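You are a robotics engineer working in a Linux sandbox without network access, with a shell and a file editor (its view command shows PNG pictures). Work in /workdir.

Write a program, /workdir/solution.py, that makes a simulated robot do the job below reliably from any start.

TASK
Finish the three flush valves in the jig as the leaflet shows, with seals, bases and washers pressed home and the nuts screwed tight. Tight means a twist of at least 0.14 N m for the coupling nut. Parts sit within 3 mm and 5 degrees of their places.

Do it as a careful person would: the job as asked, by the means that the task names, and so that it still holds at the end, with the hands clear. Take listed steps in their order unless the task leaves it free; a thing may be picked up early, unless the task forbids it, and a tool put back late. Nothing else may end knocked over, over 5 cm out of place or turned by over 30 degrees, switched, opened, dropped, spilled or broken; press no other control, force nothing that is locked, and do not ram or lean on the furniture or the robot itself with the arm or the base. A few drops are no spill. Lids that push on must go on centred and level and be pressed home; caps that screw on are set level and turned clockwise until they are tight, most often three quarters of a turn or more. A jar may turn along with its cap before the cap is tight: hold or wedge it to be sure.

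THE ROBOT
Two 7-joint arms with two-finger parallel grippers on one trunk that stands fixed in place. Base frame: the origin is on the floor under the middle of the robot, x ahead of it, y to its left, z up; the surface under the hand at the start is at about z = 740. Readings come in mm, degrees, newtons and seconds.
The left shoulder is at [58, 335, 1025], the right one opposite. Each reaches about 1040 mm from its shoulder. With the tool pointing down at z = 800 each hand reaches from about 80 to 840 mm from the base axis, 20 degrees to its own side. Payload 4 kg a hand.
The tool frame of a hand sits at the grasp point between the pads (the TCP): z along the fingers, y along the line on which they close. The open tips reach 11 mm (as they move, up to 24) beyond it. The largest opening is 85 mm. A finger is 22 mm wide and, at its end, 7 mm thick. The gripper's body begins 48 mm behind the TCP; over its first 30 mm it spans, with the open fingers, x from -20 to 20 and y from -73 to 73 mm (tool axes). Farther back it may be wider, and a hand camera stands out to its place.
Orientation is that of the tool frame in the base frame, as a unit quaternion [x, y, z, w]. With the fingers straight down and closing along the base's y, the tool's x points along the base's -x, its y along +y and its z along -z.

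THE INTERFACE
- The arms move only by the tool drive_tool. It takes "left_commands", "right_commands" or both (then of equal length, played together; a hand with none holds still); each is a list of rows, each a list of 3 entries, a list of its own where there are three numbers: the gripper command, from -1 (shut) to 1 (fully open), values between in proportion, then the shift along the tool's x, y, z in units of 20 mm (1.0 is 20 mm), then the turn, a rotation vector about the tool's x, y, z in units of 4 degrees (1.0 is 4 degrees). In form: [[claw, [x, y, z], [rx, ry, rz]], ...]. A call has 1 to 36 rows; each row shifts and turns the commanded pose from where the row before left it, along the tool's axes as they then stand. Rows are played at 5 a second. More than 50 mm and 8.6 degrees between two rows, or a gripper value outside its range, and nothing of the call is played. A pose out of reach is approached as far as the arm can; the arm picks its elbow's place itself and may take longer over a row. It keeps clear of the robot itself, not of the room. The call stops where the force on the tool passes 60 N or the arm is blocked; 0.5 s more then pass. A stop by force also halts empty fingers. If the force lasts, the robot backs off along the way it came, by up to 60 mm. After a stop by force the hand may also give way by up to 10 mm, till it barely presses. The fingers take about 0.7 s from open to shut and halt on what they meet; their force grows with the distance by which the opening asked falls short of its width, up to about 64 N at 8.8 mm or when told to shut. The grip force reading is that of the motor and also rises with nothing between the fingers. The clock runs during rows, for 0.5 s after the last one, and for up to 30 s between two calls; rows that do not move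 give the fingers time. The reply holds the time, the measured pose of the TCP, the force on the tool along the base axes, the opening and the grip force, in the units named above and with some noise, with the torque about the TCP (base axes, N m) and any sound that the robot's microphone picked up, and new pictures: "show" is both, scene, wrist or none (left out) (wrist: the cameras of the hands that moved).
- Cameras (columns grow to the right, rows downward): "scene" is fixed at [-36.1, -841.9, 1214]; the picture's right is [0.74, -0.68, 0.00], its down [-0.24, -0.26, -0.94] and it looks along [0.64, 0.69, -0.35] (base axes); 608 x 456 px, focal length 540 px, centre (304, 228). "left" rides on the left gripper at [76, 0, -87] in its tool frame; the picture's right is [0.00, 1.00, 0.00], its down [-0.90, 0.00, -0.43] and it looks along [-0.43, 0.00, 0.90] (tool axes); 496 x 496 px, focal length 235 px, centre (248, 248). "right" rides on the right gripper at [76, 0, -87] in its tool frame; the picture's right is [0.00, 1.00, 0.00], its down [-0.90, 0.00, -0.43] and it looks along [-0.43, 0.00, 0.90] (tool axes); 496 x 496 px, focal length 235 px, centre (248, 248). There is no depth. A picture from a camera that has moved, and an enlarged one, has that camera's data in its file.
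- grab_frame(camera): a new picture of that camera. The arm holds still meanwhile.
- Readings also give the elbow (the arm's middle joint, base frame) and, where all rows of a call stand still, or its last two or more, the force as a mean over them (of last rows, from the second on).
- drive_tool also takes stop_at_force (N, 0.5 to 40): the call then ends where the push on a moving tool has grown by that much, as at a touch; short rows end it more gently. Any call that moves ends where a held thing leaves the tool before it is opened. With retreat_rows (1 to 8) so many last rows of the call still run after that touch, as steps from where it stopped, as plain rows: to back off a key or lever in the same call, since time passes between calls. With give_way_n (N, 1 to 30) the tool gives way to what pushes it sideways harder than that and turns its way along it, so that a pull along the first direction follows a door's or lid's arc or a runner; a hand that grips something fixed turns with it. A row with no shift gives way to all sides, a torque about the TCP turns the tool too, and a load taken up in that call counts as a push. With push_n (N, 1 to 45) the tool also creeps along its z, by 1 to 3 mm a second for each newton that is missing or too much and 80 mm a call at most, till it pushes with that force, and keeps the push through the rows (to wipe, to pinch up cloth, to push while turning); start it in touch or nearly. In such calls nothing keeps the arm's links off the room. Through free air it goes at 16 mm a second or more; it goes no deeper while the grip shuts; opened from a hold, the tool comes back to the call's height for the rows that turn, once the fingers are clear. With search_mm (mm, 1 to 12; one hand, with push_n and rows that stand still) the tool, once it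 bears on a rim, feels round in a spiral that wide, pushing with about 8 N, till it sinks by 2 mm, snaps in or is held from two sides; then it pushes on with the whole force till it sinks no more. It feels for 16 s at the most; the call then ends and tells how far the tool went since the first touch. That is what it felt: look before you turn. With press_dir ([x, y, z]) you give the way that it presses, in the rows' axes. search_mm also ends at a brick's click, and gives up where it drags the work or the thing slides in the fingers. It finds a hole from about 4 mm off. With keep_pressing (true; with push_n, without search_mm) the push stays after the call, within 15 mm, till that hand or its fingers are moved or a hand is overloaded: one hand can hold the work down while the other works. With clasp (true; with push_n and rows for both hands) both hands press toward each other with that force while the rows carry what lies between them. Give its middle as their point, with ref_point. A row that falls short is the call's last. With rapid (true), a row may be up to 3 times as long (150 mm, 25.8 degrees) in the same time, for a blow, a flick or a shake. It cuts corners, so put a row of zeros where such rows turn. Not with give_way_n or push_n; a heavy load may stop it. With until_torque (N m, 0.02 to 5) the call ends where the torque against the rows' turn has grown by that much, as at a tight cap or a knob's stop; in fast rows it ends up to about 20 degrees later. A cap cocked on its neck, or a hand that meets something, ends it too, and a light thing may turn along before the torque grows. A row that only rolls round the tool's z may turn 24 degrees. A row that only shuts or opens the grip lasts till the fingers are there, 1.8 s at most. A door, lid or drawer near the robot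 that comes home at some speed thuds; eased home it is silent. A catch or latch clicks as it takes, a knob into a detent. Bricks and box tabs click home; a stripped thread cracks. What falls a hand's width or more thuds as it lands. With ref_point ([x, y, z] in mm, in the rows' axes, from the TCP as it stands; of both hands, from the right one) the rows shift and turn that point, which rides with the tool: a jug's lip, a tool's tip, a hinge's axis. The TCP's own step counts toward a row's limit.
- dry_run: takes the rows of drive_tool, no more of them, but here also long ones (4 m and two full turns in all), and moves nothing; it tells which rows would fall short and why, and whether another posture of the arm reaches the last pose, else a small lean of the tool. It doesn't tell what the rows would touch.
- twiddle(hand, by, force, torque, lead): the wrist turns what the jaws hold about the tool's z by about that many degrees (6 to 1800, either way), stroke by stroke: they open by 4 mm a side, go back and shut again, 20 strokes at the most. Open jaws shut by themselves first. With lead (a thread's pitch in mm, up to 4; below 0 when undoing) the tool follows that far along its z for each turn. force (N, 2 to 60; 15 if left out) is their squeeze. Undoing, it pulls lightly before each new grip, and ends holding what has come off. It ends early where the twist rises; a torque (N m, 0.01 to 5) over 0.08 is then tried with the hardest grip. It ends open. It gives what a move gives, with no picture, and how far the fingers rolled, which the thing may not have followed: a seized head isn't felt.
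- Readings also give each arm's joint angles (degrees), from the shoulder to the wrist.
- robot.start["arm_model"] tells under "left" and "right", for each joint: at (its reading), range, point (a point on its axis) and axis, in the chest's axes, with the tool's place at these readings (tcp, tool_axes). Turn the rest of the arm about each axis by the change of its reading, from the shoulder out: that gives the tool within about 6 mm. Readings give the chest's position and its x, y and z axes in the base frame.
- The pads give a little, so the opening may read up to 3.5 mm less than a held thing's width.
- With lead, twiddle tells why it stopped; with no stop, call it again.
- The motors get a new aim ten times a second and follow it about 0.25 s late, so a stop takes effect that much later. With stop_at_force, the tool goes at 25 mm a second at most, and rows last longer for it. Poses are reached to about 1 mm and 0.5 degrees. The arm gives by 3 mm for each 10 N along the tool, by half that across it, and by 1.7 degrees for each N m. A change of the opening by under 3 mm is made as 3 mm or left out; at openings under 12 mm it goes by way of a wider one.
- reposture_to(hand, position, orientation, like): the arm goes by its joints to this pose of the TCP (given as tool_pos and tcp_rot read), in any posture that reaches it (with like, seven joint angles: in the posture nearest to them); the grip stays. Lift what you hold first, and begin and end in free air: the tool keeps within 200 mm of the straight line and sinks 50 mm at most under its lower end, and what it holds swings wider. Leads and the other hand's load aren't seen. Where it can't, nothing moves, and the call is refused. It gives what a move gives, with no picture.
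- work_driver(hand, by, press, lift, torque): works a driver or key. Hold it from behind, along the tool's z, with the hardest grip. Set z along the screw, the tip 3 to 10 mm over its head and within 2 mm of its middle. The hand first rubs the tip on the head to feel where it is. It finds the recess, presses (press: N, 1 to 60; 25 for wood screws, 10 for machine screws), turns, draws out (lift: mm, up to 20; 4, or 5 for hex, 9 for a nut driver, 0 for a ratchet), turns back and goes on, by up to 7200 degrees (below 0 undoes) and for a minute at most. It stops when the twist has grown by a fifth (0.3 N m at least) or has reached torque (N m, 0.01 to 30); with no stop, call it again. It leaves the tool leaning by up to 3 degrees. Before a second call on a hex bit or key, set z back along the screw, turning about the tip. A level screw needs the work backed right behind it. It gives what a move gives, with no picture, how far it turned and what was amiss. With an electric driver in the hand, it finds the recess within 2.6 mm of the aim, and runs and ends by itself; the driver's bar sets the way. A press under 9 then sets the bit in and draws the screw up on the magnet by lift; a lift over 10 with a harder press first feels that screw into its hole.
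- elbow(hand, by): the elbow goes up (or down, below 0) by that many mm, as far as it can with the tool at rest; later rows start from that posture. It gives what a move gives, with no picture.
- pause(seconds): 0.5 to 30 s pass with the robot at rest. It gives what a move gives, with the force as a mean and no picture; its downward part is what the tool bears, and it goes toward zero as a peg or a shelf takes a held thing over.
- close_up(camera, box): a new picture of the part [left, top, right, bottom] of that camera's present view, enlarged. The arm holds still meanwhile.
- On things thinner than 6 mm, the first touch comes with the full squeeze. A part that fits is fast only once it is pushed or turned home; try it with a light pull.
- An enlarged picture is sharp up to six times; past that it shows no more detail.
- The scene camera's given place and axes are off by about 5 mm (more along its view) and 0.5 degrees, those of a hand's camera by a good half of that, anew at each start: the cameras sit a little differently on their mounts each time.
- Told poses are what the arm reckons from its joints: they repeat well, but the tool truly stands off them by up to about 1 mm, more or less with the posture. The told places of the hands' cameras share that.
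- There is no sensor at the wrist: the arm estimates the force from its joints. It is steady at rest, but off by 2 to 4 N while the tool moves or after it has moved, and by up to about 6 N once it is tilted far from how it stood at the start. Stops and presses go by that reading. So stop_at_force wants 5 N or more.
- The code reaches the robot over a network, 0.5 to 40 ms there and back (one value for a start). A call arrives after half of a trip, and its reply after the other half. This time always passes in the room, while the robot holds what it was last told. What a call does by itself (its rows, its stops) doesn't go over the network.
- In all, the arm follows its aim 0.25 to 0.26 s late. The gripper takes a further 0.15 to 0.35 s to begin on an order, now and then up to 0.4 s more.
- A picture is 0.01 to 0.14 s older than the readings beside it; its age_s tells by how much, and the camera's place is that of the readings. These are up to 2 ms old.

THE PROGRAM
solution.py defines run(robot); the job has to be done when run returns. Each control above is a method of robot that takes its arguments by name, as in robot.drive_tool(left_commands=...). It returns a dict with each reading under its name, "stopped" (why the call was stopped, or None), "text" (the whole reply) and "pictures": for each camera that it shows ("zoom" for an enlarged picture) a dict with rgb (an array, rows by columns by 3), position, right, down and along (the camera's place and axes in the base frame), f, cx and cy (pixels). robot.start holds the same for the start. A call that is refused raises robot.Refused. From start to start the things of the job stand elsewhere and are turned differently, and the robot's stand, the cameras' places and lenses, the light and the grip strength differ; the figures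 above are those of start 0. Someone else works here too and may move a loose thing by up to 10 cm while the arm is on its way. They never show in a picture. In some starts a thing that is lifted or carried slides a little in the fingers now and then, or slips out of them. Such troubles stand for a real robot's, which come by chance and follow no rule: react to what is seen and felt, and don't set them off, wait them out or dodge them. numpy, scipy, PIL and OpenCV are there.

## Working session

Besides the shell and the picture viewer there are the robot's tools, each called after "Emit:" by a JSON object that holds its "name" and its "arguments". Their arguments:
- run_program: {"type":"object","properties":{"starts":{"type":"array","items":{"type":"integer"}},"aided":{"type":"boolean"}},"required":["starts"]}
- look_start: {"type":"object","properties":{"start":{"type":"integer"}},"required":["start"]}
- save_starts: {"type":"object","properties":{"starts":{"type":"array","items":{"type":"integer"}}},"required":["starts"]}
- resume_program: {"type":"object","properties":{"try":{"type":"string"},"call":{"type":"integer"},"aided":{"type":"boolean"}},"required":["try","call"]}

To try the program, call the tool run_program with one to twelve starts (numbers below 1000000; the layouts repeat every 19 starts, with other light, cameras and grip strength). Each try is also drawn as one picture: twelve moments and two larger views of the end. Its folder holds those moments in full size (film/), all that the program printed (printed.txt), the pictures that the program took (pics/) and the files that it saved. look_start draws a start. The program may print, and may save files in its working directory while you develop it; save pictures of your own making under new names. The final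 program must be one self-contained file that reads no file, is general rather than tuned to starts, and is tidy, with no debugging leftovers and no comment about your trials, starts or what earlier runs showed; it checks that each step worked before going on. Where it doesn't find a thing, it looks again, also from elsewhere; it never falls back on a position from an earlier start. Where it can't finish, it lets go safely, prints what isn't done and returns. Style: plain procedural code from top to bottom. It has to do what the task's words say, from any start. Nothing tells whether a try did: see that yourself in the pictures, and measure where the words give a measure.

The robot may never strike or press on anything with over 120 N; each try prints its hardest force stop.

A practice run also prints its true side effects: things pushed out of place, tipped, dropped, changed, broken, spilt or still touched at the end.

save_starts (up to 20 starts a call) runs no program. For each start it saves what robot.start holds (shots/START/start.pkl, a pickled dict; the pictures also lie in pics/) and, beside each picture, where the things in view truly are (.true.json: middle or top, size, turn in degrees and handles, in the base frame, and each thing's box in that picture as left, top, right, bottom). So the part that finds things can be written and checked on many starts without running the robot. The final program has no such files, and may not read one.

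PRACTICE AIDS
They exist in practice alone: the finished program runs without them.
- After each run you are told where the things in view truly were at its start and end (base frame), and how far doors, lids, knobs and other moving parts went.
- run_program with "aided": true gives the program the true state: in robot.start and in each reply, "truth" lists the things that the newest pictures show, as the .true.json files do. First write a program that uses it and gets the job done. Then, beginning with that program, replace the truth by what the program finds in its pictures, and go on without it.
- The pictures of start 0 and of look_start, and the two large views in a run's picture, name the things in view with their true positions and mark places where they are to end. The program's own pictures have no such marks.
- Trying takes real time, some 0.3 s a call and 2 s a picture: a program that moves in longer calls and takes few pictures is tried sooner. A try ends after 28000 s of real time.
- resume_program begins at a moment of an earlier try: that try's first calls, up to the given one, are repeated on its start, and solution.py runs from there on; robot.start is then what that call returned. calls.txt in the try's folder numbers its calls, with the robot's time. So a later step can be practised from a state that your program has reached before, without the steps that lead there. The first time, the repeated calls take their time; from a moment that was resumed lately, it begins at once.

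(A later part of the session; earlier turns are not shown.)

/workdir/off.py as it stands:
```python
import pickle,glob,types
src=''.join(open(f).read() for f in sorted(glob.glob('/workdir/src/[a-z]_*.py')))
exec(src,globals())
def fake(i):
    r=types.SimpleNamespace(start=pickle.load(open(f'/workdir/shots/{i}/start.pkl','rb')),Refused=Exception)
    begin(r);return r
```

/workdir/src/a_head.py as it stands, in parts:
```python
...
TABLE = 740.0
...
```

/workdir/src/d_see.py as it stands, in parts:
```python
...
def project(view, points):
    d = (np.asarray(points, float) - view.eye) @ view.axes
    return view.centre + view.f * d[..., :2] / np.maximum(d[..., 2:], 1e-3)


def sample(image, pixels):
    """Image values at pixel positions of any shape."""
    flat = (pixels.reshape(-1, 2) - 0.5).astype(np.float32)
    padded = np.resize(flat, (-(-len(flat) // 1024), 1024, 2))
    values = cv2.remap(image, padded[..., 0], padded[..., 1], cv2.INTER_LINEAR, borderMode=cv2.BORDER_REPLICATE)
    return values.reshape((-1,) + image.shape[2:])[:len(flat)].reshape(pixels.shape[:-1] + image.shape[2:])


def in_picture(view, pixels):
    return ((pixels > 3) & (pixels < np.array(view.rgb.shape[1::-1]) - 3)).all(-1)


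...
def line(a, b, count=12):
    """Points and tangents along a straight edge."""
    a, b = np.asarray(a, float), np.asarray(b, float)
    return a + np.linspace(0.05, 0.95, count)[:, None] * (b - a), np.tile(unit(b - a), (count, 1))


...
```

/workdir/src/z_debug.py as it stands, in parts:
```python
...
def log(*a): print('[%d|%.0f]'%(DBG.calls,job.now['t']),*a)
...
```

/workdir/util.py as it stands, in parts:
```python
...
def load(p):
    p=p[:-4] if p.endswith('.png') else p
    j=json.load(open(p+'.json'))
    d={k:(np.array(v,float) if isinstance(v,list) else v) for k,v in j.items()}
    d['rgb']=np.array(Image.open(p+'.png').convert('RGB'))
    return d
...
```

Emit:
{"name": "run_program", "arguments": {"starts": [0,1,2,3,4,5]}}

```text
start 0: the program ran to its end; ended at 46 s after 26 calls; force stops 0; side effects: none; picture: runs/025_start0/film.png
truly, at the start (base frame, mm): unsealed flush valve middle [599.0, 535.0, 776.0], turned -91.0 degrees; unsealed flush valve middle [611.0, 424.0, 776.0], turned -88.0 degrees; unsealed flush valve middle [623.0, 313.0, 776.0], turned -85.0 degrees; orange seal middle [432.0, -150.0, 761.0], turned -91.0 degrees; valve base middle [846.0, -28.0, 782.0], turned 122.0 degrees; rubber washer middle [522.0, -152.0, 759.0], turned -91.0 degrees; coupling nut middle [529.0, 158.0, 750.0], turned 70.0 degrees; orange seal middle [430.0, -258.0, 761.0], turned -91.0 degrees; valve base middle [655.0, -130.0, 782.0], turned 51.0 degrees; rubber washer middle [520.0, -260.0, 759.0], turned -91.0 degrees; coupling nut middle [758.0, -272.0, 750.0], turned -45.0 degrees; orange seal middle [427.0, -366.0, 761.0], turned -91.0 degrees; valve base middle [805.0, -440.0, 782.0], turned -133.0 degrees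; rubber washer middle [517.0, -368.0, 759.0], turned -91.0 degrees; coupling nut middle [627.0, -425.0, 750.0], turned -103.0 degrees; unsealed valve stem middle [611.0, 312.0, 775.0], slid to -0.0 (shut 0.0, open -32.0)
truly, at the end (base frame, mm): unsealed flush valve middle [599.0, 535.0, 776.0], turned -91.0 degrees; unsealed flush valve middle [611.0, 424.0, 776.0], turned -88.0 degrees; unsealed flush valve middle [623.0, 313.0, 776.0], turned -85.0 degrees; orange seal middle [432.0, -150.0, 761.0], turned -91.0 degrees; valve base middle [846.0, -28.0, 782.0], turned 122.0 degrees; rubber washer middle [522.0, -152.0, 759.0], turned -91.0 degrees; coupling nut middle [529.0, 158.0, 750.0], turned 70.0 degrees; orange seal middle [430.0, -258.0, 761.0], turned -91.0 degrees; valve base middle [655.0, -130.0, 782.0], turned 51.0 degrees; rubber washer middle [520.0, -260.0, 759.0], turned -91.0 degrees; coupling nut middle [758.0, -272.0, 750.0], turned -45.0 degrees; orange seal middle [427.0, -366.0, 761.0], turned -91.0 degrees; valve base middle [805.0, -440.0, 782.0], turned -133.0 degrees; rubber washer middle [517.0, -368.0, 759.0], turned -91.0 degrees; coupling nut middle [627.0, -425.0, 750.0], turned -103.0 degrees; seal board middle [475.0, -259.0, 752.0], turned -91.0 degrees
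truly, parts that move: unsealed valve stem slides from 0 (shut) to -32 (open) mm: -0 at the start, -0 to -0 on the way, -0 at the end
left True [ 4.3  0.4 -1.2] [ 507.1  198.2 1054.3]
right True [-0.5 -2.1  1.7] [ 422.4 -181.6 1112.9]
   [4] grab_frame >> taken
   [8] grab_frame >> taken
   [12] grab_frame >> taken
   [16] grab_frame >> taken
   [20] grab_frame >> taken
   [23] grab_frame >> taken
   [26] grab_frame >> taken

start 1: the program ran to its end; ended at 47 s after 27 calls; force stops 0; side effects: none; picture: runs/025_start1/film.png
truly, at the start (base frame, mm): unsealed flush valve middle [449.0, 485.0, 776.0], turned -91.0 degrees; unsealed flush valve middle [461.0, 374.0, 776.0], turned -88.0 degrees; unsealed flush valve middle [473.0, 263.0, 776.0], turned -85.0 degrees; orange seal middle [279.0, -176.0, 761.0], turned -83.0 degrees; valve base middle [634.0, 9.0, 782.0], turned -26.0 degrees; rubber washer middle [369.0, -166.0, 759.0], turned -83.0 degrees; coupling nut middle [289.0, -40.0, 750.0], turned 162.0 degrees; orange seal middle [292.0, -284.0, 761.0], turned -83.0 degrees; valve base middle [682.0, -338.0, 782.0], turned 102.0 degrees; rubber washer middle [381.0, -273.0, 759.0], turned -83.0 degrees; coupling nut middle [579.0, -310.0, 750.0], turned -123.0 degrees; orange seal middle [304.0, -391.0, 761.0], turned -83.0 degrees; valve base middle [694.0, -191.0, 782.0], turned 158.0 degrees; rubber washer middle [394.0, -381.0, 759.0], turned -83.0 degrees; coupling nut middle [498.0, -433.0, 750.0], turned -76.0 degrees; unsealed valve stem middle [461.0, 262.0, 775.0], slid to -0.0 (shut 0.0, open -32.0)
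truly, at the end (base frame, mm): unsealed flush valve middle [449.0, 485.0, 776.0], turned -91.0 degrees; unsealed flush valve middle [461.0, 374.0, 776.0], turned -88.0 degrees; unsealed flush valve middle [473.0, 263.0, 776.0], turned -85.0 degrees; orange seal middle [279.0, -176.0, 761.0], turned -83.0 degrees; valve base middle [634.0, 9.0, 782.0], turned -26.0 degrees; rubber washer middle [369.0, -166.0, 759.0], turned -83.0 degrees; coupling nut middle [289.0, -40.0, 750.0], turned 162.0 degrees; orange seal middle [292.0, -284.0, 761.0], turned -83.0 degrees; valve base middle [682.0, -338.0, 782.0], turned 102.0 degrees; rubber washer middle [381.0, -273.0, 759.0], turned -83.0 degrees; coupling nut middle [579.0, -310.0, 750.0], turned -123.0 degrees; orange seal middle [304.0, -391.0, 761.0], turned -83.0 degrees; valve base middle [694.0, -191.0, 782.0], turned 158.0 degrees; rubber washer middle [394.0, -381.0, 759.0], turned -83.0 degrees; coupling nut middle [498.0, -433.0, 750.0], turned -76.0 degrees; unsealed valve stem middle [461.0, 262.0, 775.0], slid to -0.0 (shut 0.0, open -32.0)
truly, parts that move: unsealed valve stem slides from 0 (shut) to -32 (open) mm: -0 at the start, -0 to -0 on the way, -0 at the end
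left True [-0.2 -0.4  1.2] [ 428.7  166.1 1108.3]
right True [-1.5 -1.5  3.1] [ 390.6 -241.5 1118.6]
   [5] grab_frame >> taken
   [9] grab_frame >> taken
   [13] grab_frame >> taken
   [17] grab_frame >> taken
   [21] grab_frame >> taken
   [24] grab_frame >> taken
   [27] grab_frame >> taken

start 2: the program ran to its end; ended at 47 s after 27 calls; force stops 0; side effects: none; picture: runs/025_start2/film.png
truly, at the start (base frame, mm): unsealed flush valve middle [549.0, 485.0, 776.0], turned -91.0 degrees; unsealed flush valve middle [561.0, 374.0, 776.0], turned -88.0 degrees; unsealed flush valve middle [573.0, 263.0, 776.0], turned -85.0 degrees; orange seal middle [397.0, -168.0, 761.0], turned -92.0 degrees; valve base middle [799.0, -305.0, 782.0], turned 17.0 degrees; rubber washer middle [486.0, -172.0, 759.0], turned -92.0 degrees; coupling nut middle [464.0, -61.0, 750.0], turned -73.0 degrees; orange seal middle [392.0, -276.0, 761.0], turned -92.0 degrees; valve base middle [861.0, -89.0, 782.0], turned -179.0 degrees; rubber washer middle [482.0, -280.0, 759.0], turned -92.0 degrees; coupling nut middle [587.0, -240.0, 750.0], turned 35.0 degrees; orange seal middle [388.0, -384.0, 761.0], turned -92.0 degrees; valve base middle [693.0, -483.0, 782.0], turned 68.0 degrees; rubber washer middle [477.0, -388.0, 759.0], turned -92.0 degrees; coupling nut middle [530.0, -527.0, 750.0], turned 65.0 degrees; seal board middle [437.0, -278.0, 752.0], turned -92.0 degrees
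truly, at the end (base frame, mm): unsealed flush valve middle [549.0, 485.0, 776.0], turned -91.0 degrees; unsealed flush valve middle [561.0, 374.0, 776.0], turned -88.0 degrees; unsealed flush valve middle [573.0, 263.0, 776.0], turned -85.0 degrees; orange seal middle [397.0, -168.0, 761.0], turned -92.0 degrees; valve base middle [799.0, -305.0, 782.0], turned 17.0 degrees; rubber washer middle [486.0, -172.0, 759.0], turned -92.0 degrees; coupling nut middle [464.0, -61.0, 750.0], turned -73.0 degrees; orange seal middle [392.0, -276.0, 761.0], turned -92.0 degrees; valve base middle [861.0, -89.0, 782.0], turned -179.0 degrees; rubber washer middle [482.0, -280.0, 759.0], turned -92.0 degrees; coupling nut middle [587.0, -240.0, 750.0], turned 35.0 degrees; orange seal middle [388.0, -384.0, 761.0], turned -92.0 degrees; valve base middle [693.0, -483.0, 782.0], turned 68.0 degrees; rubber washer middle [477.0, -388.0, 759.0], turned -92.0 degrees; coupling nut middle [530.0, -527.0, 750.0], turned 65.0 degrees; unsealed valve stem middle [561.0, 262.0, 775.0], slid to -0.0 (shut 0.0, open -32.0)
truly, parts that move: unsealed valve stem slides from 0 (shut) to -32 (open) mm: -0 at the start, -0 to -0 on the way, -0 at the end
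left True [0.3 0.7 2.5] [ 453.7   75.3 1097.8]
right True [ 3.6 -2.2 -2.1] [ 413.5 -201.4 1114.8]
   [5] grab_frame >> taken
   [9] grab_frame >> taken
   [13] grab_frame >> taken
   [17] grab_frame >> taken
   [21] grab_frame >> taken
   [24] grab_frame >> taken
   [27] grab_frame >> taken

start 3: the program ran to its end; ended at 47 s after 27 calls; force stops 0; side effects: none; picture: runs/025_start3/film.png
truly, at the start (base frame, mm): unsealed flush valve middle [449.0, 485.0, 776.0], turned -91.0 degrees; unsealed flush valve middle [461.0, 374.0, 776.0], turned -88.0 degrees; unsealed flush valve middle [473.0, 263.0, 776.0], turned -85.0 degrees; orange seal middle [296.0, -160.0, 761.0], turned -93.0 degrees; valve base middle [620.0, -61.0, 782.0], turned 29.0 degrees; rubber washer middle [386.0, -165.0, 759.0], turned -93.0 degrees; coupling nut middle [324.0, -16.0, 750.0], turned 51.0 degrees; orange seal middle [291.0, -268.0, 761.0], turned -93.0 degrees; valve base middle [620.0, -222.0, 782.0], turned 22.0 degrees; rubber washer middle [381.0, -272.0, 759.0], turned -93.0 degrees; coupling nut middle [509.0, -203.0, 750.0], turned 75.0 degrees; orange seal middle [285.0, -376.0, 761.0], turned -93.0 degrees; valve base middle [662.0, -362.0, 782.0], turned -34.0 degrees; rubber washer middle [375.0, -380.0, 759.0], turned -93.0 degrees; coupling nut middle [535.0, -400.0, 750.0], turned 104.0 degrees; seal board middle [336.0, -270.0, 752.0], turned -93.0 degrees
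truly, at the end (base frame, mm): unsealed flush valve middle [449.0, 485.0, 776.0], turned -91.0 degrees; unsealed flush valve middle [461.0, 374.0, 776.0], turned -88.0 degrees; unsealed flush valve middle [473.0, 263.0, 776.0], turned -85.0 degrees; orange seal middle [296.0, -160.0, 761.0], turned -93.0 degrees; valve base middle [620.0, -61.0, 782.0], turned 29.0 degrees; rubber washer middle [386.0, -165.0, 759.0], turned -93.0 degrees; coupling nut middle [324.0, -16.0, 750.0], turned 51.0 degrees; orange seal middle [291.0, -268.0, 761.0], turned -93.0 degrees; valve base middle [620.0, -222.0, 782.0], turned 22.0 degrees; rubber washer middle [381.0, -272.0, 759.0], turned -93.0 degrees; coupling nut middle [509.0, -203.0, 750.0], turned 75.0 degrees; orange seal middle [285.0, -376.0, 761.0], turned -93.0 degrees; valve base middle [662.0, -362.0, 782.0], turned -34.0 degrees; rubber washer middle [375.0, -380.0, 759.0], turned -93.0 degrees; coupling nut middle [535.0, -400.0, 750.0], turned 104.0 degrees; unsealed valve stem middle [461.0, 262.0, 775.0], slid to -0.0 (shut 0.0, open -32.0)
truly, parts that move: unsealed valve stem slides from 0 (shut) to -32 (open) mm: -0 at the start, -0 to -0 on the way, -0 at the end
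left True [ 0.4 -0.2 -0.9] [ 368.6   75.1 1151. ]
right True [ 0.3 -1.7 -5.7] [ 484.7 -245.9 1068.1]
   [5] grab_frame >> taken
   [9] grab_frame >> taken
   [13] grab_frame >> taken
   [17] grab_frame >> taken
   [21] grab_frame >> taken
   [24] grab_frame >> taken
   [27] grab_frame >> taken

start 4: the program ran to its end; ended at 46 s after 27 calls; force stops 0; side effects: none; picture: runs/025_start4/film.png
truly, at the start (base frame, mm): unsealed flush valve middle [549.0, 535.0, 776.0], turned -91.0 degrees; unsealed flush valve middle [561.0, 424.0, 776.0], turned -88.0 degrees; unsealed flush valve middle [573.0, 313.0, 776.0], turned -85.0 degrees; orange seal middle [374.0, -183.0, 761.0], turned -88.0 degrees; valve base middle [814.0, 46.0, 782.0], turned -87.0 degrees; rubber washer middle [464.0, -180.0, 759.0], turned -88.0 degrees; coupling nut middle [472.0, -74.0, 750.0], turned -34.0 degrees; orange seal middle [378.0, -291.0, 761.0], turned -88.0 degrees; valve base middle [689.0, -178.0, 782.0], turned -104.0 degrees; rubber washer middle [468.0, -288.0, 759.0], turned -88.0 degrees; coupling nut middle [562.0, -300.0, 750.0], turned -66.0 degrees; orange seal middle [382.0, -399.0, 761.0], turned -88.0 degrees; valve base middle [528.0, -498.0, 782.0], turned 88.0 degrees; rubber washer middle [472.0, -396.0, 759.0], turned -88.0 degrees; coupling nut middle [686.0, -359.0, 750.0], turned -137.0 degrees; seal board middle [423.0, -289.0, 752.0], turned -88.0 degrees
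truly, at the end (base frame, mm): unsealed flush valve middle [549.0, 535.0, 776.0], turned -91.0 degrees; unsealed flush valve middle [561.0, 424.0, 776.0], turned -88.0 degrees; unsealed flush valve middle [573.0, 313.0, 776.0], turned -85.0 degrees; orange seal middle [374.0, -183.0, 761.0], turned -88.0 degrees; valve base middle [814.0, 46.0, 782.0], turned -87.0 degrees; rubber washer middle [464.0, -180.0, 759.0], turned -88.0 degrees; coupling nut middle [472.0, -74.0, 750.0], turned -34.0 degrees; orange seal middle [378.0, -291.0, 761.0], turned -88.0 degrees; valve base middle [689.0, -178.0, 782.0], turned -104.0 degrees; rubber washer middle [468.0, -288.0, 759.0], turned -88.0 degrees; coupling nut middle [562.0, -300.0, 750.0], turned -66.0 degrees; orange seal middle [382.0, -399.0, 761.0], turned -88.0 degrees; valve base middle [528.0, -498.0, 782.0], turned 88.0 degrees; rubber washer middle [472.0, -396.0, 759.0], turned -88.0 degrees; coupling nut middle [686.0, -359.0, 750.0], turned -137.0 degrees; unsealed valve stem middle [561.0, 312.0, 775.0], slid to -0.0 (shut 0.0, open -32.0)
truly, parts that move: unsealed valve stem slides from 0 (shut) to -32 (open) mm: -0 at the start, -0 to -0 on the way, -0 at the end
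left True [0.9 2.6 5. ] [ 365.8   87.9 1141.7]
right True [ 0.3  0.6 -0.6] [ 459.2 -291.6 1058.3]
   [5] grab_frame >> taken
   [9] grab_frame >> taken
   [13] grab_frame >> taken
   [17] grab_frame >> taken
   [21] grab_frame >> taken
   [24] grab_frame >> taken
   [27] grab_frame >> taken

start 5: the program ran to its end; ended at 48 s after 28 calls; force stops 0; side effects: none; picture: runs/025_start5/film.png
truly, at the start (base frame, mm): unsealed flush valve middle [449.0, 485.0, 776.0], turned -91.0 degrees; unsealed flush valve middle [461.0, 374.0, 776.0], turned -88.0 degrees; unsealed flush valve middle [473.0, 263.0, 776.0], turned -85.0 degrees; orange seal middle [348.0, -258.0, 761.0], turned -102.0 degrees; valve base middle [700.0, -365.0, 782.0], turned -56.0 degrees; rubber washer middle [436.0, -278.0, 759.0], turned -102.0 degrees; coupling nut middle [378.0, -98.0, 750.0], turned -163.0 degrees; orange seal middle [324.0, -364.0, 761.0], turned -102.0 degrees; valve base middle [687.0, -12.0, 782.0], turned -60.0 degrees; rubber washer middle [412.0, -383.0, 759.0], turned -102.0 degrees; coupling nut middle [700.0, -220.0, 750.0], turned -22.0 degrees; orange seal middle [301.0, -469.0, 761.0], turned -102.0 degrees; valve base middle [624.0, -548.0, 782.0], turned -39.0 degrees; rubber washer middle [389.0, -489.0, 759.0], turned -102.0 degrees; coupling nut middle [591.0, -310.0, 750.0], turned 20.0 degrees; seal board middle [368.0, -374.0, 752.0], turned -102.0 degrees
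truly, at the end (base frame, mm): unsealed flush valve middle [449.0, 485.0, 776.0], turned -91.0 degrees; unsealed flush valve middle [461.0, 374.0, 776.0], turned -88.0 degrees; unsealed flush valve middle [473.0, 263.0, 776.0], turned -85.0 degrees; orange seal middle [348.0, -258.0, 761.0], turned -102.0 degrees; valve base middle [700.0, -365.0, 782.0], turned -56.0 degrees; rubber washer middle [436.0, -278.0, 759.0], turned -102.0 degrees; coupling nut middle [378.0, -98.0, 750.0], turned -163.0 degrees; orange seal middle [324.0, -364.0, 761.0], turned -102.0 degrees; valve base middle [687.0, -12.0, 782.0], turned -60.0 degrees; rubber washer middle [412.0, -383.0, 759.0], turned -102.0 degrees; coupling nut middle [700.0, -220.0, 750.0], turned -22.0 degrees; orange seal middle [301.0, -469.0, 761.0], turned -102.0 degrees; valve base middle [624.0, -548.0, 782.0], turned -39.0 degrees; rubber washer middle [389.0, -489.0, 759.0], turned -102.0 degrees; coupling nut middle [591.0, -310.0, 750.0], turned 20.0 degrees; unsealed valve stem middle [461.0, 262.0, 775.0], slid to -0.0 (shut 0.0, open -32.0)
truly, parts that move: unsealed valve stem slides from 0 (shut) to -32 (open) mm: -0 at the start, -0 to -0 on the way, -0 at the end
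left True [-0.5  0.8 -7.3] [ 543.1   21.8 1078.2]
right True [-1.5  0.2 -3. ] [ 440.  -319.  1123.4]
   [6] grab_frame >> taken
   [10] grab_frame >> taken
   [14] grab_frame >> taken
   [18] grab_frame >> taken
   [22] grab_frame >> taken
   [25] grab_frame >> taken
   [28] grab_frame >> taken
```

```bash
cd /workdir; ls runs | tail -6
```

```text
025_start0
025_start1
025_start2
025_start3
025_start4
025_start5
```

```bash
cd /workdir && cat >> off.py <<'E'
def load_views(path):
    vs=[SimpleNamespace(**d) for d in pickle.load(open(path,'rb'))]
    for v in vs: v.rgb=v.rgb.astype(np.float32);v.tone=cv2.GaussianBlur(16*np.sqrt(v.rgb),(0,0),0.8)
    return vs
def show(ims,cols,name='tmp/m.png',scale=1):
    ims=[np.clip(i,0,255).astype(np.uint8) for i in ims];ims=[np.dstack([i]*3) if i.ndim==2 else i for i in ims]
    ims+= [ims[0]*0]*(-len(ims)%cols)
    M=np.vstack([np.hstack(ims[k:k+cols]) for k in range(0,len(ims),cols)])
    if scale!=1: M=cv2.resize(M,None,fx=scale,fy=scale,interpolation=cv2.INTER_AREA)
    cv2.imwrite(name,M[...,::-1])
E
python3 -c "
exec(open('off.py').read())
show([v.rgb for v in load_views('runs/025_start1/views.pkl')],3)"
```

```text
(no output)
```

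View /workdir/tmp/m.png

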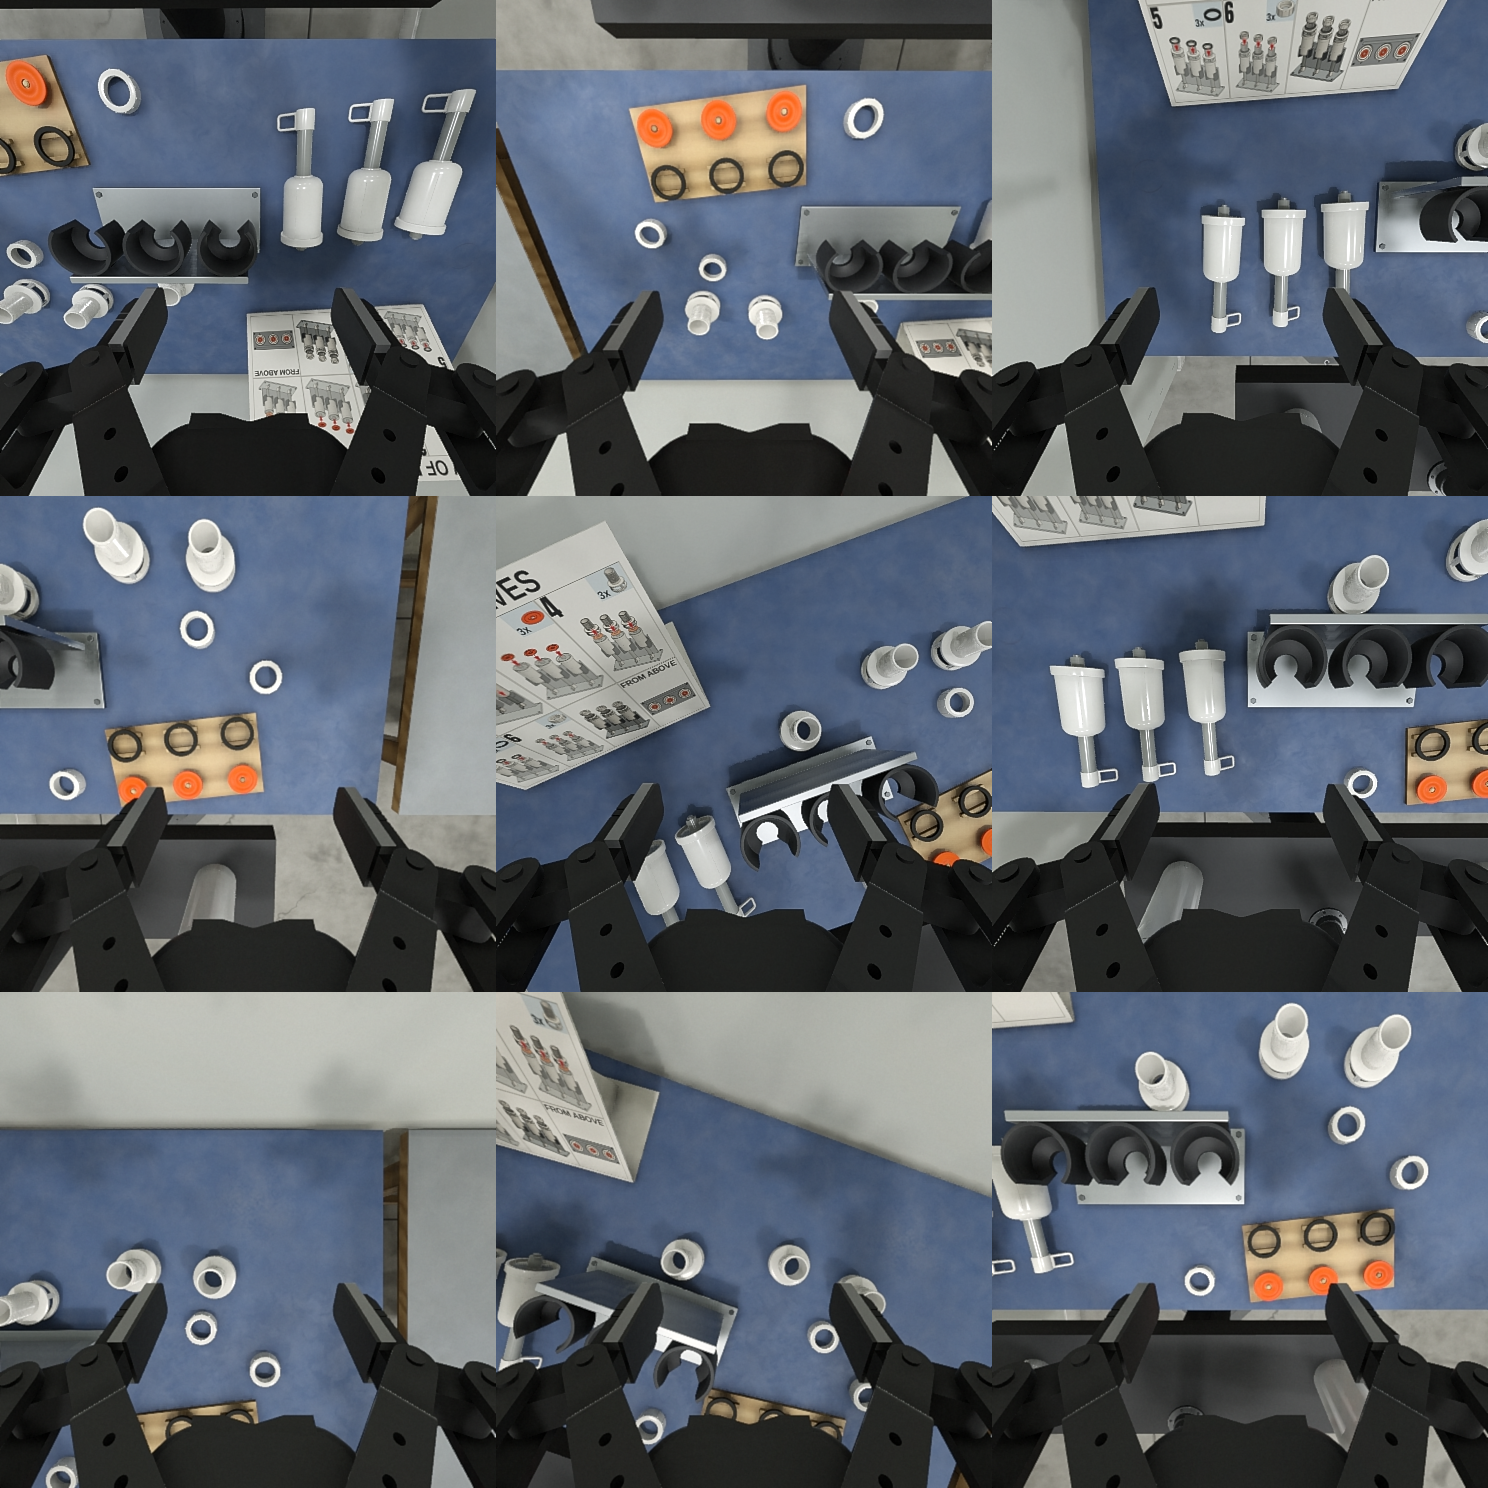

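```bash
cd /workdir && cat > t5.py <<'E'
exec(open('off.py').read())
ims=[]
X,Y=np.meshgrid(np.arange(1250,100,-2.5),np.arange(950,-950,-2.5),indexing='ij')
P=np.dstack([X,Y,0*X+TABLE])
for i in range(6):
    vs=load_views(f'runs/025_start{i}/views.pkl')
    best=np.zeros(X.shape+(3,));bs=np.full(X.shape,-1e9)
    for v in vs:
        uv=project(v,P);ok=in_picture(v,uv)&(((P-v.eye)@v.axes)[...,2]>0)&((uv[...,1]<285)|((abs(uv[...,0]-248)<75)&(uv[...,1]<400)))
        c=sample(v.rgb,np.clip(uv,-5,600));s=np.where(ok,-np.linalg.norm(P-v.eye,axis=2)+3000*(np.log((c[...,2]+8)/(c[...,0]+8))>.35),-1e9)
        best[s>bs]=c[s>bs];bs=np.maximum(bs,s)
    im=best.astype(np.uint8).copy()
    for x in range(200,1250,100): cv2.line(im,(0,int((1250-x)/2.5)),(12,int((1250-x)/2.5)),(255,255,0));cv2.putText(im,str(x),(14,int((1250-x)/2.5)+4),0,.35,(255,255,0))
    for y in range(-900,950,100): cv2.line(im,(int((950-y)/2.5),0),(int((950-y)/2.5),12),(255,255,0));cv2.putText(im,str(y),(int((950-y)/2.5)-12,22),0,.35,(255,255,0))
    ims.append(im)
show(ims,2)
E
python3 t5.py
```

```text
(no output)
```

View /workdir/tmp/m.png

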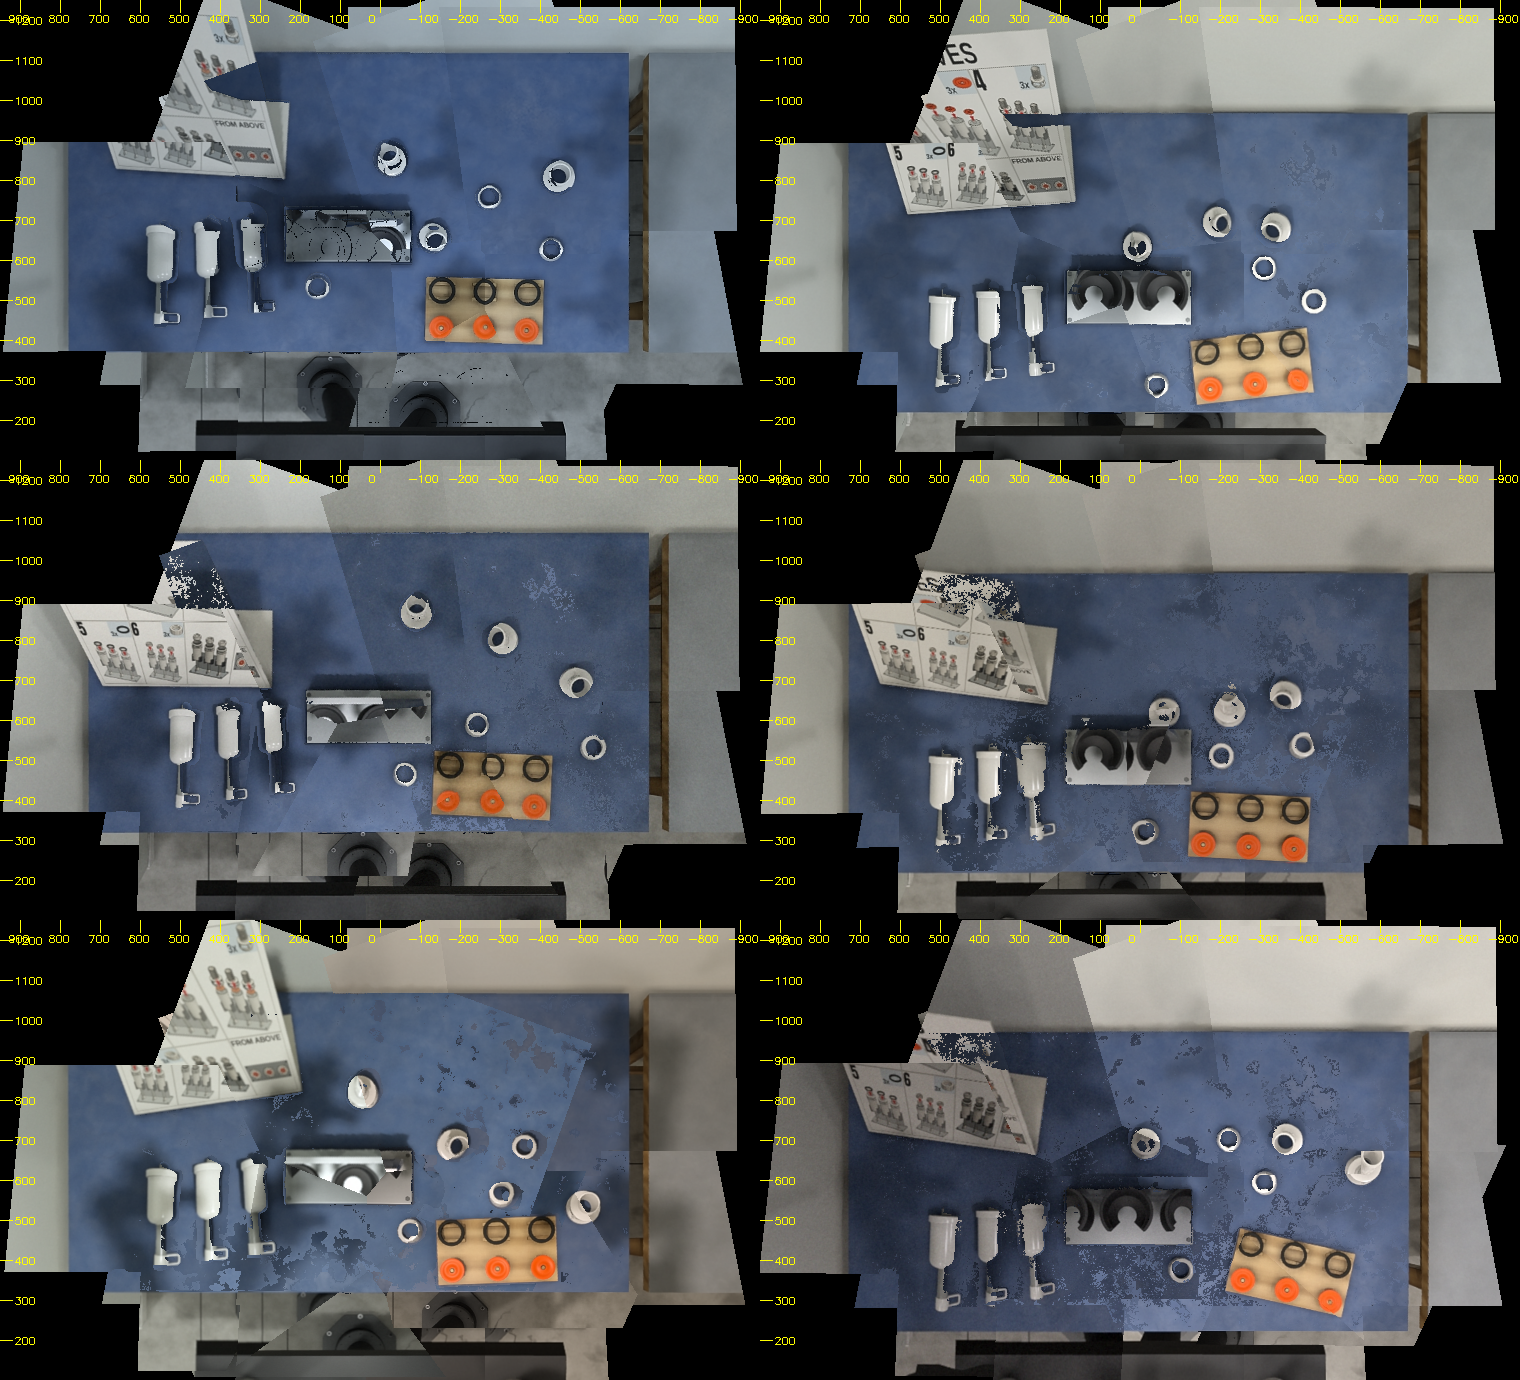

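```bash
cd /workdir && cat x1.py x2.py x3.py x4.py x5.py x6.py x7.py; python3 mont.py 3 1 runs/023_start1/pics/271_left.png runs/023_start1/pics/274_left.png runs/023_start1/pics/277_zoom.png
```

```text
def run(robot):
    begin(robot)
    for h in HANDS: log(h,calibrate(h,robot.start['pictures'][h]),job.mount[h][0],rotvec(job.mount[h][1]))
    job.solids['jig']=jig_solids(JIG)
    c=np.array([473,263,775.5]);a=unit([1,.052,.061])
    for i in range(3): job.solids['v%d'%i]=valve_solids(c+[-12*i,111*i,0],a)
    watch('right',JIG+[0,-105,200],[280,320],[80,60,100],[90,80,70,60])
    R=aim(3,-11.5)
    g=c+33*a
    travel('left',g-R[:,2]*90,R);rest();st('left')
    v=snap('left')
    c,a,s=fit_part([v],'valve',c,a,slack=(5,5,1),lean=2)
    v=zoom('left',c,75)
    c,a,s=fit_part([v],'valve',c,a,slack=(2,2,1),lean=2)
    R=aim(bearing(a),-11.5);g=c+33*a
    slide('left',g-R[:,2]*50,R);slide('left',g,step=10,stop_at_force=10);st('left')
    snap('left')
    grip('left',55);st('left');snap('left')
    p,R=pose('left');cl,al=R.T@(c-p),R.T@a;log('in hand',cl,al)
    shift('left',[0,0,20],step=8);st('left');shift('left',[0,0,150]);rest();st('left');snap('left')
    p,R=pose('left')
    fit_part([zoom('left',p+R@cl,75)],'valve',p+R@cl,R@al,slack=(3,3,3),lean=3)
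    cup=JIG+[0,-105,0]
    slide('left',[p[0],p[1],1140]);st('left')
    R2=aim(-90,75)
    travel('left',np.r_[cup[:2],1150],R2);rest(1);st('left')
    p,R=pose('left')
    fit_part([zoom('left',p+R@cl,75)],'valve',p+R@cl,R@al,slack=(3,3,3),lean=3)
    snap('left');v=snap('right')
    fit_part([zoom('right',p+R@(cl-60*al),150)],'valve',p+R@cl,R@al,slack=(3,3,3),lean=3,heights=(-130,40))
    zoom('right',p+R@(cl-170*al),70)
def run(robot):
    resume(robot);job.opening['left']=55
    cup=JIG+[0,-105,0]
    cl,al=np.array([-32,.5,9.4]),unit([.966,0,-.259])
    cl,al,s=in_hand('left','hanging valve',cl,al,at=45,slack=(8,1,8),tip=10,heights=(0,100))
    R=job.aim['left'][1]
    slide('left',*put_pose(R,cl,al,cup+[0,0,360]),step=10);rest()
    cl,al,s=in_hand('left','hanging valve',cl,al,at=45,slack=(2,1,2),tip=2,heights=(0,100))
    p,R=pose('left');log('valve',p+R@cl,np.degrees(R@al))
    zoom('right',cup+[0,0,150],90)
    for z in (330,300,270,240,210,190,180,170,160):
        why=slide('left',*put_pose(R,cl,al,cup+[0,0,z]),step=5,stop_at_force=10);st('left',str(z)+str(why))
        if z in (300,240,190): zoom('right',cup+[0,0,110],130)
        if why: break
    zoom('right',cup+[0,0,110],130)
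    cl,al,s=in_hand('left','valve',cl,al,at=45,slack=(4,1,4),tip=4,heights=(0,100))
    p,R=pose('left');log('valve',p+R@cl,np.degrees(R@al))
    grip('left',85);st('left')
    cl,al,s=in_hand('left','valve',cl,al,at=45,slack=(4,1,4),tip=4,heights=(0,100))
    p,R=pose('left');log('valve',p+R@cl,np.degrees(R@al))
    zoom('right',cup+[0,0,40],60)
def run(robot):
    resume(robot)
    cup=JIG+[0,-105.5,0]
    about('left',cup,32);grip('left',64);st('left');about('left',cup,-32);st('left');grip('left',85)
    shift('left',-job.aim['left'][1][:,2]*60+[0,0,20])
    job.solids['v']=valve_solids(cup+[0,0,169],UP)
    job.solids['things']=[rod([x,y,740],[x,y,823],39) for x,y in((634,9),(682,-338),(694,-191))]
    watch('left',cup+[0,0,250],[200,240],[-90,-70,-110],[90,80,70,60])
    zoom('left',cup+[0,0,40],70)
    c=np.array([304,-391,759.]);loc=np.array([-2,0,12.5])
    p,R=choose('right',c+[0,0,1.5],loc,list(range(0,360,15)),[25],75,skip=['table'])
    job.opening['right']=75
    travel('right',p+[0,0,45],R);rest()
    c,a,s=fit_part([zoom('right',c,45)],'seal',c,UP,slack=(4,4,1),lean=.5)
    p=c+[0,0,1.5]-R@loc
    slide('right',p+[0,0,15],R);slide('right',p,R,step=5,stop_at_force=8);st('right')
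    zoom('right',c,45)
    grip('right',55);st('right')
    p,R=pose('right');cl,al=R.T@(c-p),R.T@a
    cl,al,s=in_hand('right','seal',cl,al,45,slack=(3,1,3),tip=4)
    shift('right',[0,0,15],step=5);st('right');shift('right',[0,0,50]);st('right')
    cl,al,s=in_hand('right','seal',cl,al,45,slack=(3,1,3),tip=10)
    top=cup+[0,0,169+79.6]
    p,R=choose('right',top+[0,0,30],cl,[30,15,45,0],[25],58)
    travel('right',p-level(bearing(np.cross(UP,R[:,1])))*55,R);rest()
    cl,al,s=in_hand('right','seal',cl,al,45,slack=(3,1,3),tip=10)
    p,R=pose('right')
    snap('right')
    c,a,s=fit_part([zoom('right',top-[0,0,15],50)],'valve',cup+[0,0,169],UP,slack=(3,3,1),lean=1,heights=(40,100),covers=[('seal',p+R@cl,R@al)])
    top=c+79.6*a;log('top',top)
    slide('right',*put_pose(R,cl,al,top+[0,0,15],a));slide('right',*put_pose(R,cl,al,top+[0,0,3],a),step=5);rest();st('right')
    zoom('right',top,20);zoom('left',top,40)
    for i in range(14):
        shift('right',[0,0,-1]);rest();st('right')
        if i in (5,9): zoom('left',top,40)
        if force('right')[2]>30: break
    zoom('right',top,45);zoom('left',top,40)
    grip('right',75);shift('right',[0,0,40]);rest()
    zoom('right',top,45);zoom('left',top,40)
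def run(robot):
    resume(robot);job.opening['right']=55
    top=np.array([499.3,-77.8,988.4])
    grip('right',48);st('right');zoom('left',top,22)
    for f in (10,15,20,25,30,35,40,45):
        press('right',f,8);st('right',str(f))
        zoom('left',top,22)
    rest();st('right')
    for i in range(4):
        shift('right',[0,0,3],step=2);rest();st('right')
    zoom('left',top,52)
    grip('right',75);shift('right',[0,0,40]);rest()
    zoom('right',top,45);zoom('left',top,22)
def run(robot):
    resume(robot);job.opening['right']=48
    cup=JIG+[0,-105.5,0]
    unload('right',1.7)
    grip('right',75);shift('right',[0,0,40]);rest()
    job.solids['v']=valve_solids(cup+[0,0,169],UP)
    job.solids['things']=[rod([x,y,740],[x,y,823],39) for x,y in BASES[:2]]
    c,a,s=fit_part([zoom('right',cup+[0,0,240],50)],'seal',cup+[0,-2,245],UP,slack=(3,3,1),lean=1)
    cl,al=fetch('base',np.array([694,-191,740.]),62,np.array([0,0,6.]),70,0,55,hover=60)
    top=cup+[0,-2,228]
    p,R=choose('right',top+[0,0,45],cl,[30,15,45,0],[25],46)
    travel('right',p-level(bearing(np.cross(UP,R[:,1])))*70,R);rest()
    cl,al,s=in_hand('right','base',cl,al,55,at=62,slack=(3,1,3),tip=6)
    p,R=pose('right')
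    snap('right');zoom('left',p+R@(cl+al*30),60)
    c,a,s=fit_part([zoom('right',top+[0,0,10],50)],'valve',cup+[0,0,169],UP,slack=(3,3,1),lean=1,heights=(40,100),covers=[('base',p+R@cl,R@al),('seal',top+[0,0,17],UP)])
    top=c+59*a;log('top',top)
    slide('right',*put_pose(R,cl,al,top+45*a,a));slide('right',*put_pose(R,cl,al,top+26*a,a),step=5);rest();st('right')
    free=force('right')[2]
    zoom('right',top,50);zoom('left',top+[0,0,20],50)
    slide('right',*put_pose(R,cl,al,top-12*a,a),step=3,stop_at_force=8);st('right')
    p,R=pose('right');log('bottom above rim',(p+R@cl-top)@a)
    zoom('left',top+[0,0,20],50)
    for f in (10,15,20,25,30,35,40,45):
        press('right',f,6);st('right',str(f));p,R=pose('right');log('bottom above rim',(p+R@cl-top)@a)
        if heard(): break
    zoom('left',top+[0,0,20],50)
    unload('right',free)
    grip('right',70);shift('right',[0,0,60]);rest()
    c,a,s=fit_part([zoom('right',top+[0,0,50],55)],'base',top-8*a,a,slack=(3,3,3),lean=1)
    zoom('left',top+[0,0,30],65)
def run(robot):
    resume(robot);job.opening['right']=70
    cup=JIG+[0,-105.5,0]
    job.solids['v']=valve_solids(cup+[0,0,169],UP)+[rod(cup+[0,0,220],cup+[0,0,253],39),rod(cup+[0,0,220],cup+[0,0,304],23)]
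    job.solids['things']=[rod([x,y,740],[x,y,823],39) for x,y in BASES[:2]]
    job.opening['right']=59;grip('right',50);p,R=pose('right');cl,al=R.T@(np.array([394,-381,820.5])-p),R.T@UP
    cl,al,s=in_hand('right','washer',cl,al,45,slack=(3,1,3),tip=8);job.load['right']=np.array([np.r_[cl,33]])
    b,a=np.array([500.8,-76.2,960.8]),unit([1.5,-.4,57.3]);top=b+83*a
    p,R=choose('right',top+[0,0,25],cl,[30,15,45,0],[25],64)
    travel('right',p-level(bearing(np.cross(UP,R[:,1])))*62,R);rest()
    cl,al,s=in_hand('right','washer',cl,al,45,slack=(3,1,3),tip=8)
    p,R=pose('right')
    b,a,s=fit_part([zoom('right',top-[0,0,25],50)],'base',b,a,slack=(3,3,1),lean=1,heights=(25,100),covers=[('washer',p+R@cl,R@al)])
    top=b+83*a;log('top',top)
    slide('right',*put_pose(R,cl,al,top+15*a,a));slide('right',*put_pose(R,cl,al,top+3*a,a),step=5);rest();st('right')
    free=force('right')[2]
    zoom('right',top,40);zoom('left',top,50)
    for h in (70,50,42,30):
        why=slide('right',*put_pose(R,cl,al,b+h*a,a),step=3,stop_at_force=8);st('right')
        p,R_=pose('right');log('bottom above flange',(p+R_@cl-b)@a-32)
        if why: break
    zoom('left',b+40*a,50)
    grip('right',75);shift('right',[0,0,16]);rest();zoom('left',b+40*a,50)
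    grip('right',50)
    corner=np.array([-10,0,tip_reach(49.5)])
    slide('right',b+48*a-R@corner,R,step=5);free=force('right')[2]
    slide('right',b+34*a-R@corner,R,step=3,stop_at_force=8);st('right')
    zoom('left',b+40*a,50)
    for f in (10,15,20,25,30,35,40,45):
        press('right',f,6);st('right',str(f));p,R=pose('right');log('corner above flange',(p+R@corner-b)@a-32)
        if heard(): break
    zoom('left',b+40*a,50)
    unload('right',free)
    shift('right',[0,0,5]);grip('right',70);shift('right',[0,0,65]);rest()
    zoom('right',b+40*a,50);zoom('left',b+40*a,50)
def run(robot):
    resume(robot);job.opening['right']=78
    c=np.array([393.7,-380.7,759.])
    shift('right',[1.4,0.3,-1.5]);rest();st('right');zoom('right',c,42)
    for w in (66,62.5,59,55,50,40,55,59,62.5):
        grip('right',w);rest();st('right',str(w));zoom('right',c,42)
    grip('right',59)
    shift('right',[0,0,15],step=5);st('right');zoom('right',c+[0,0,15],42)
    shift('right',[0,0,50],step=25);st('right');zoom('right',c+[0,0,65],42)
```

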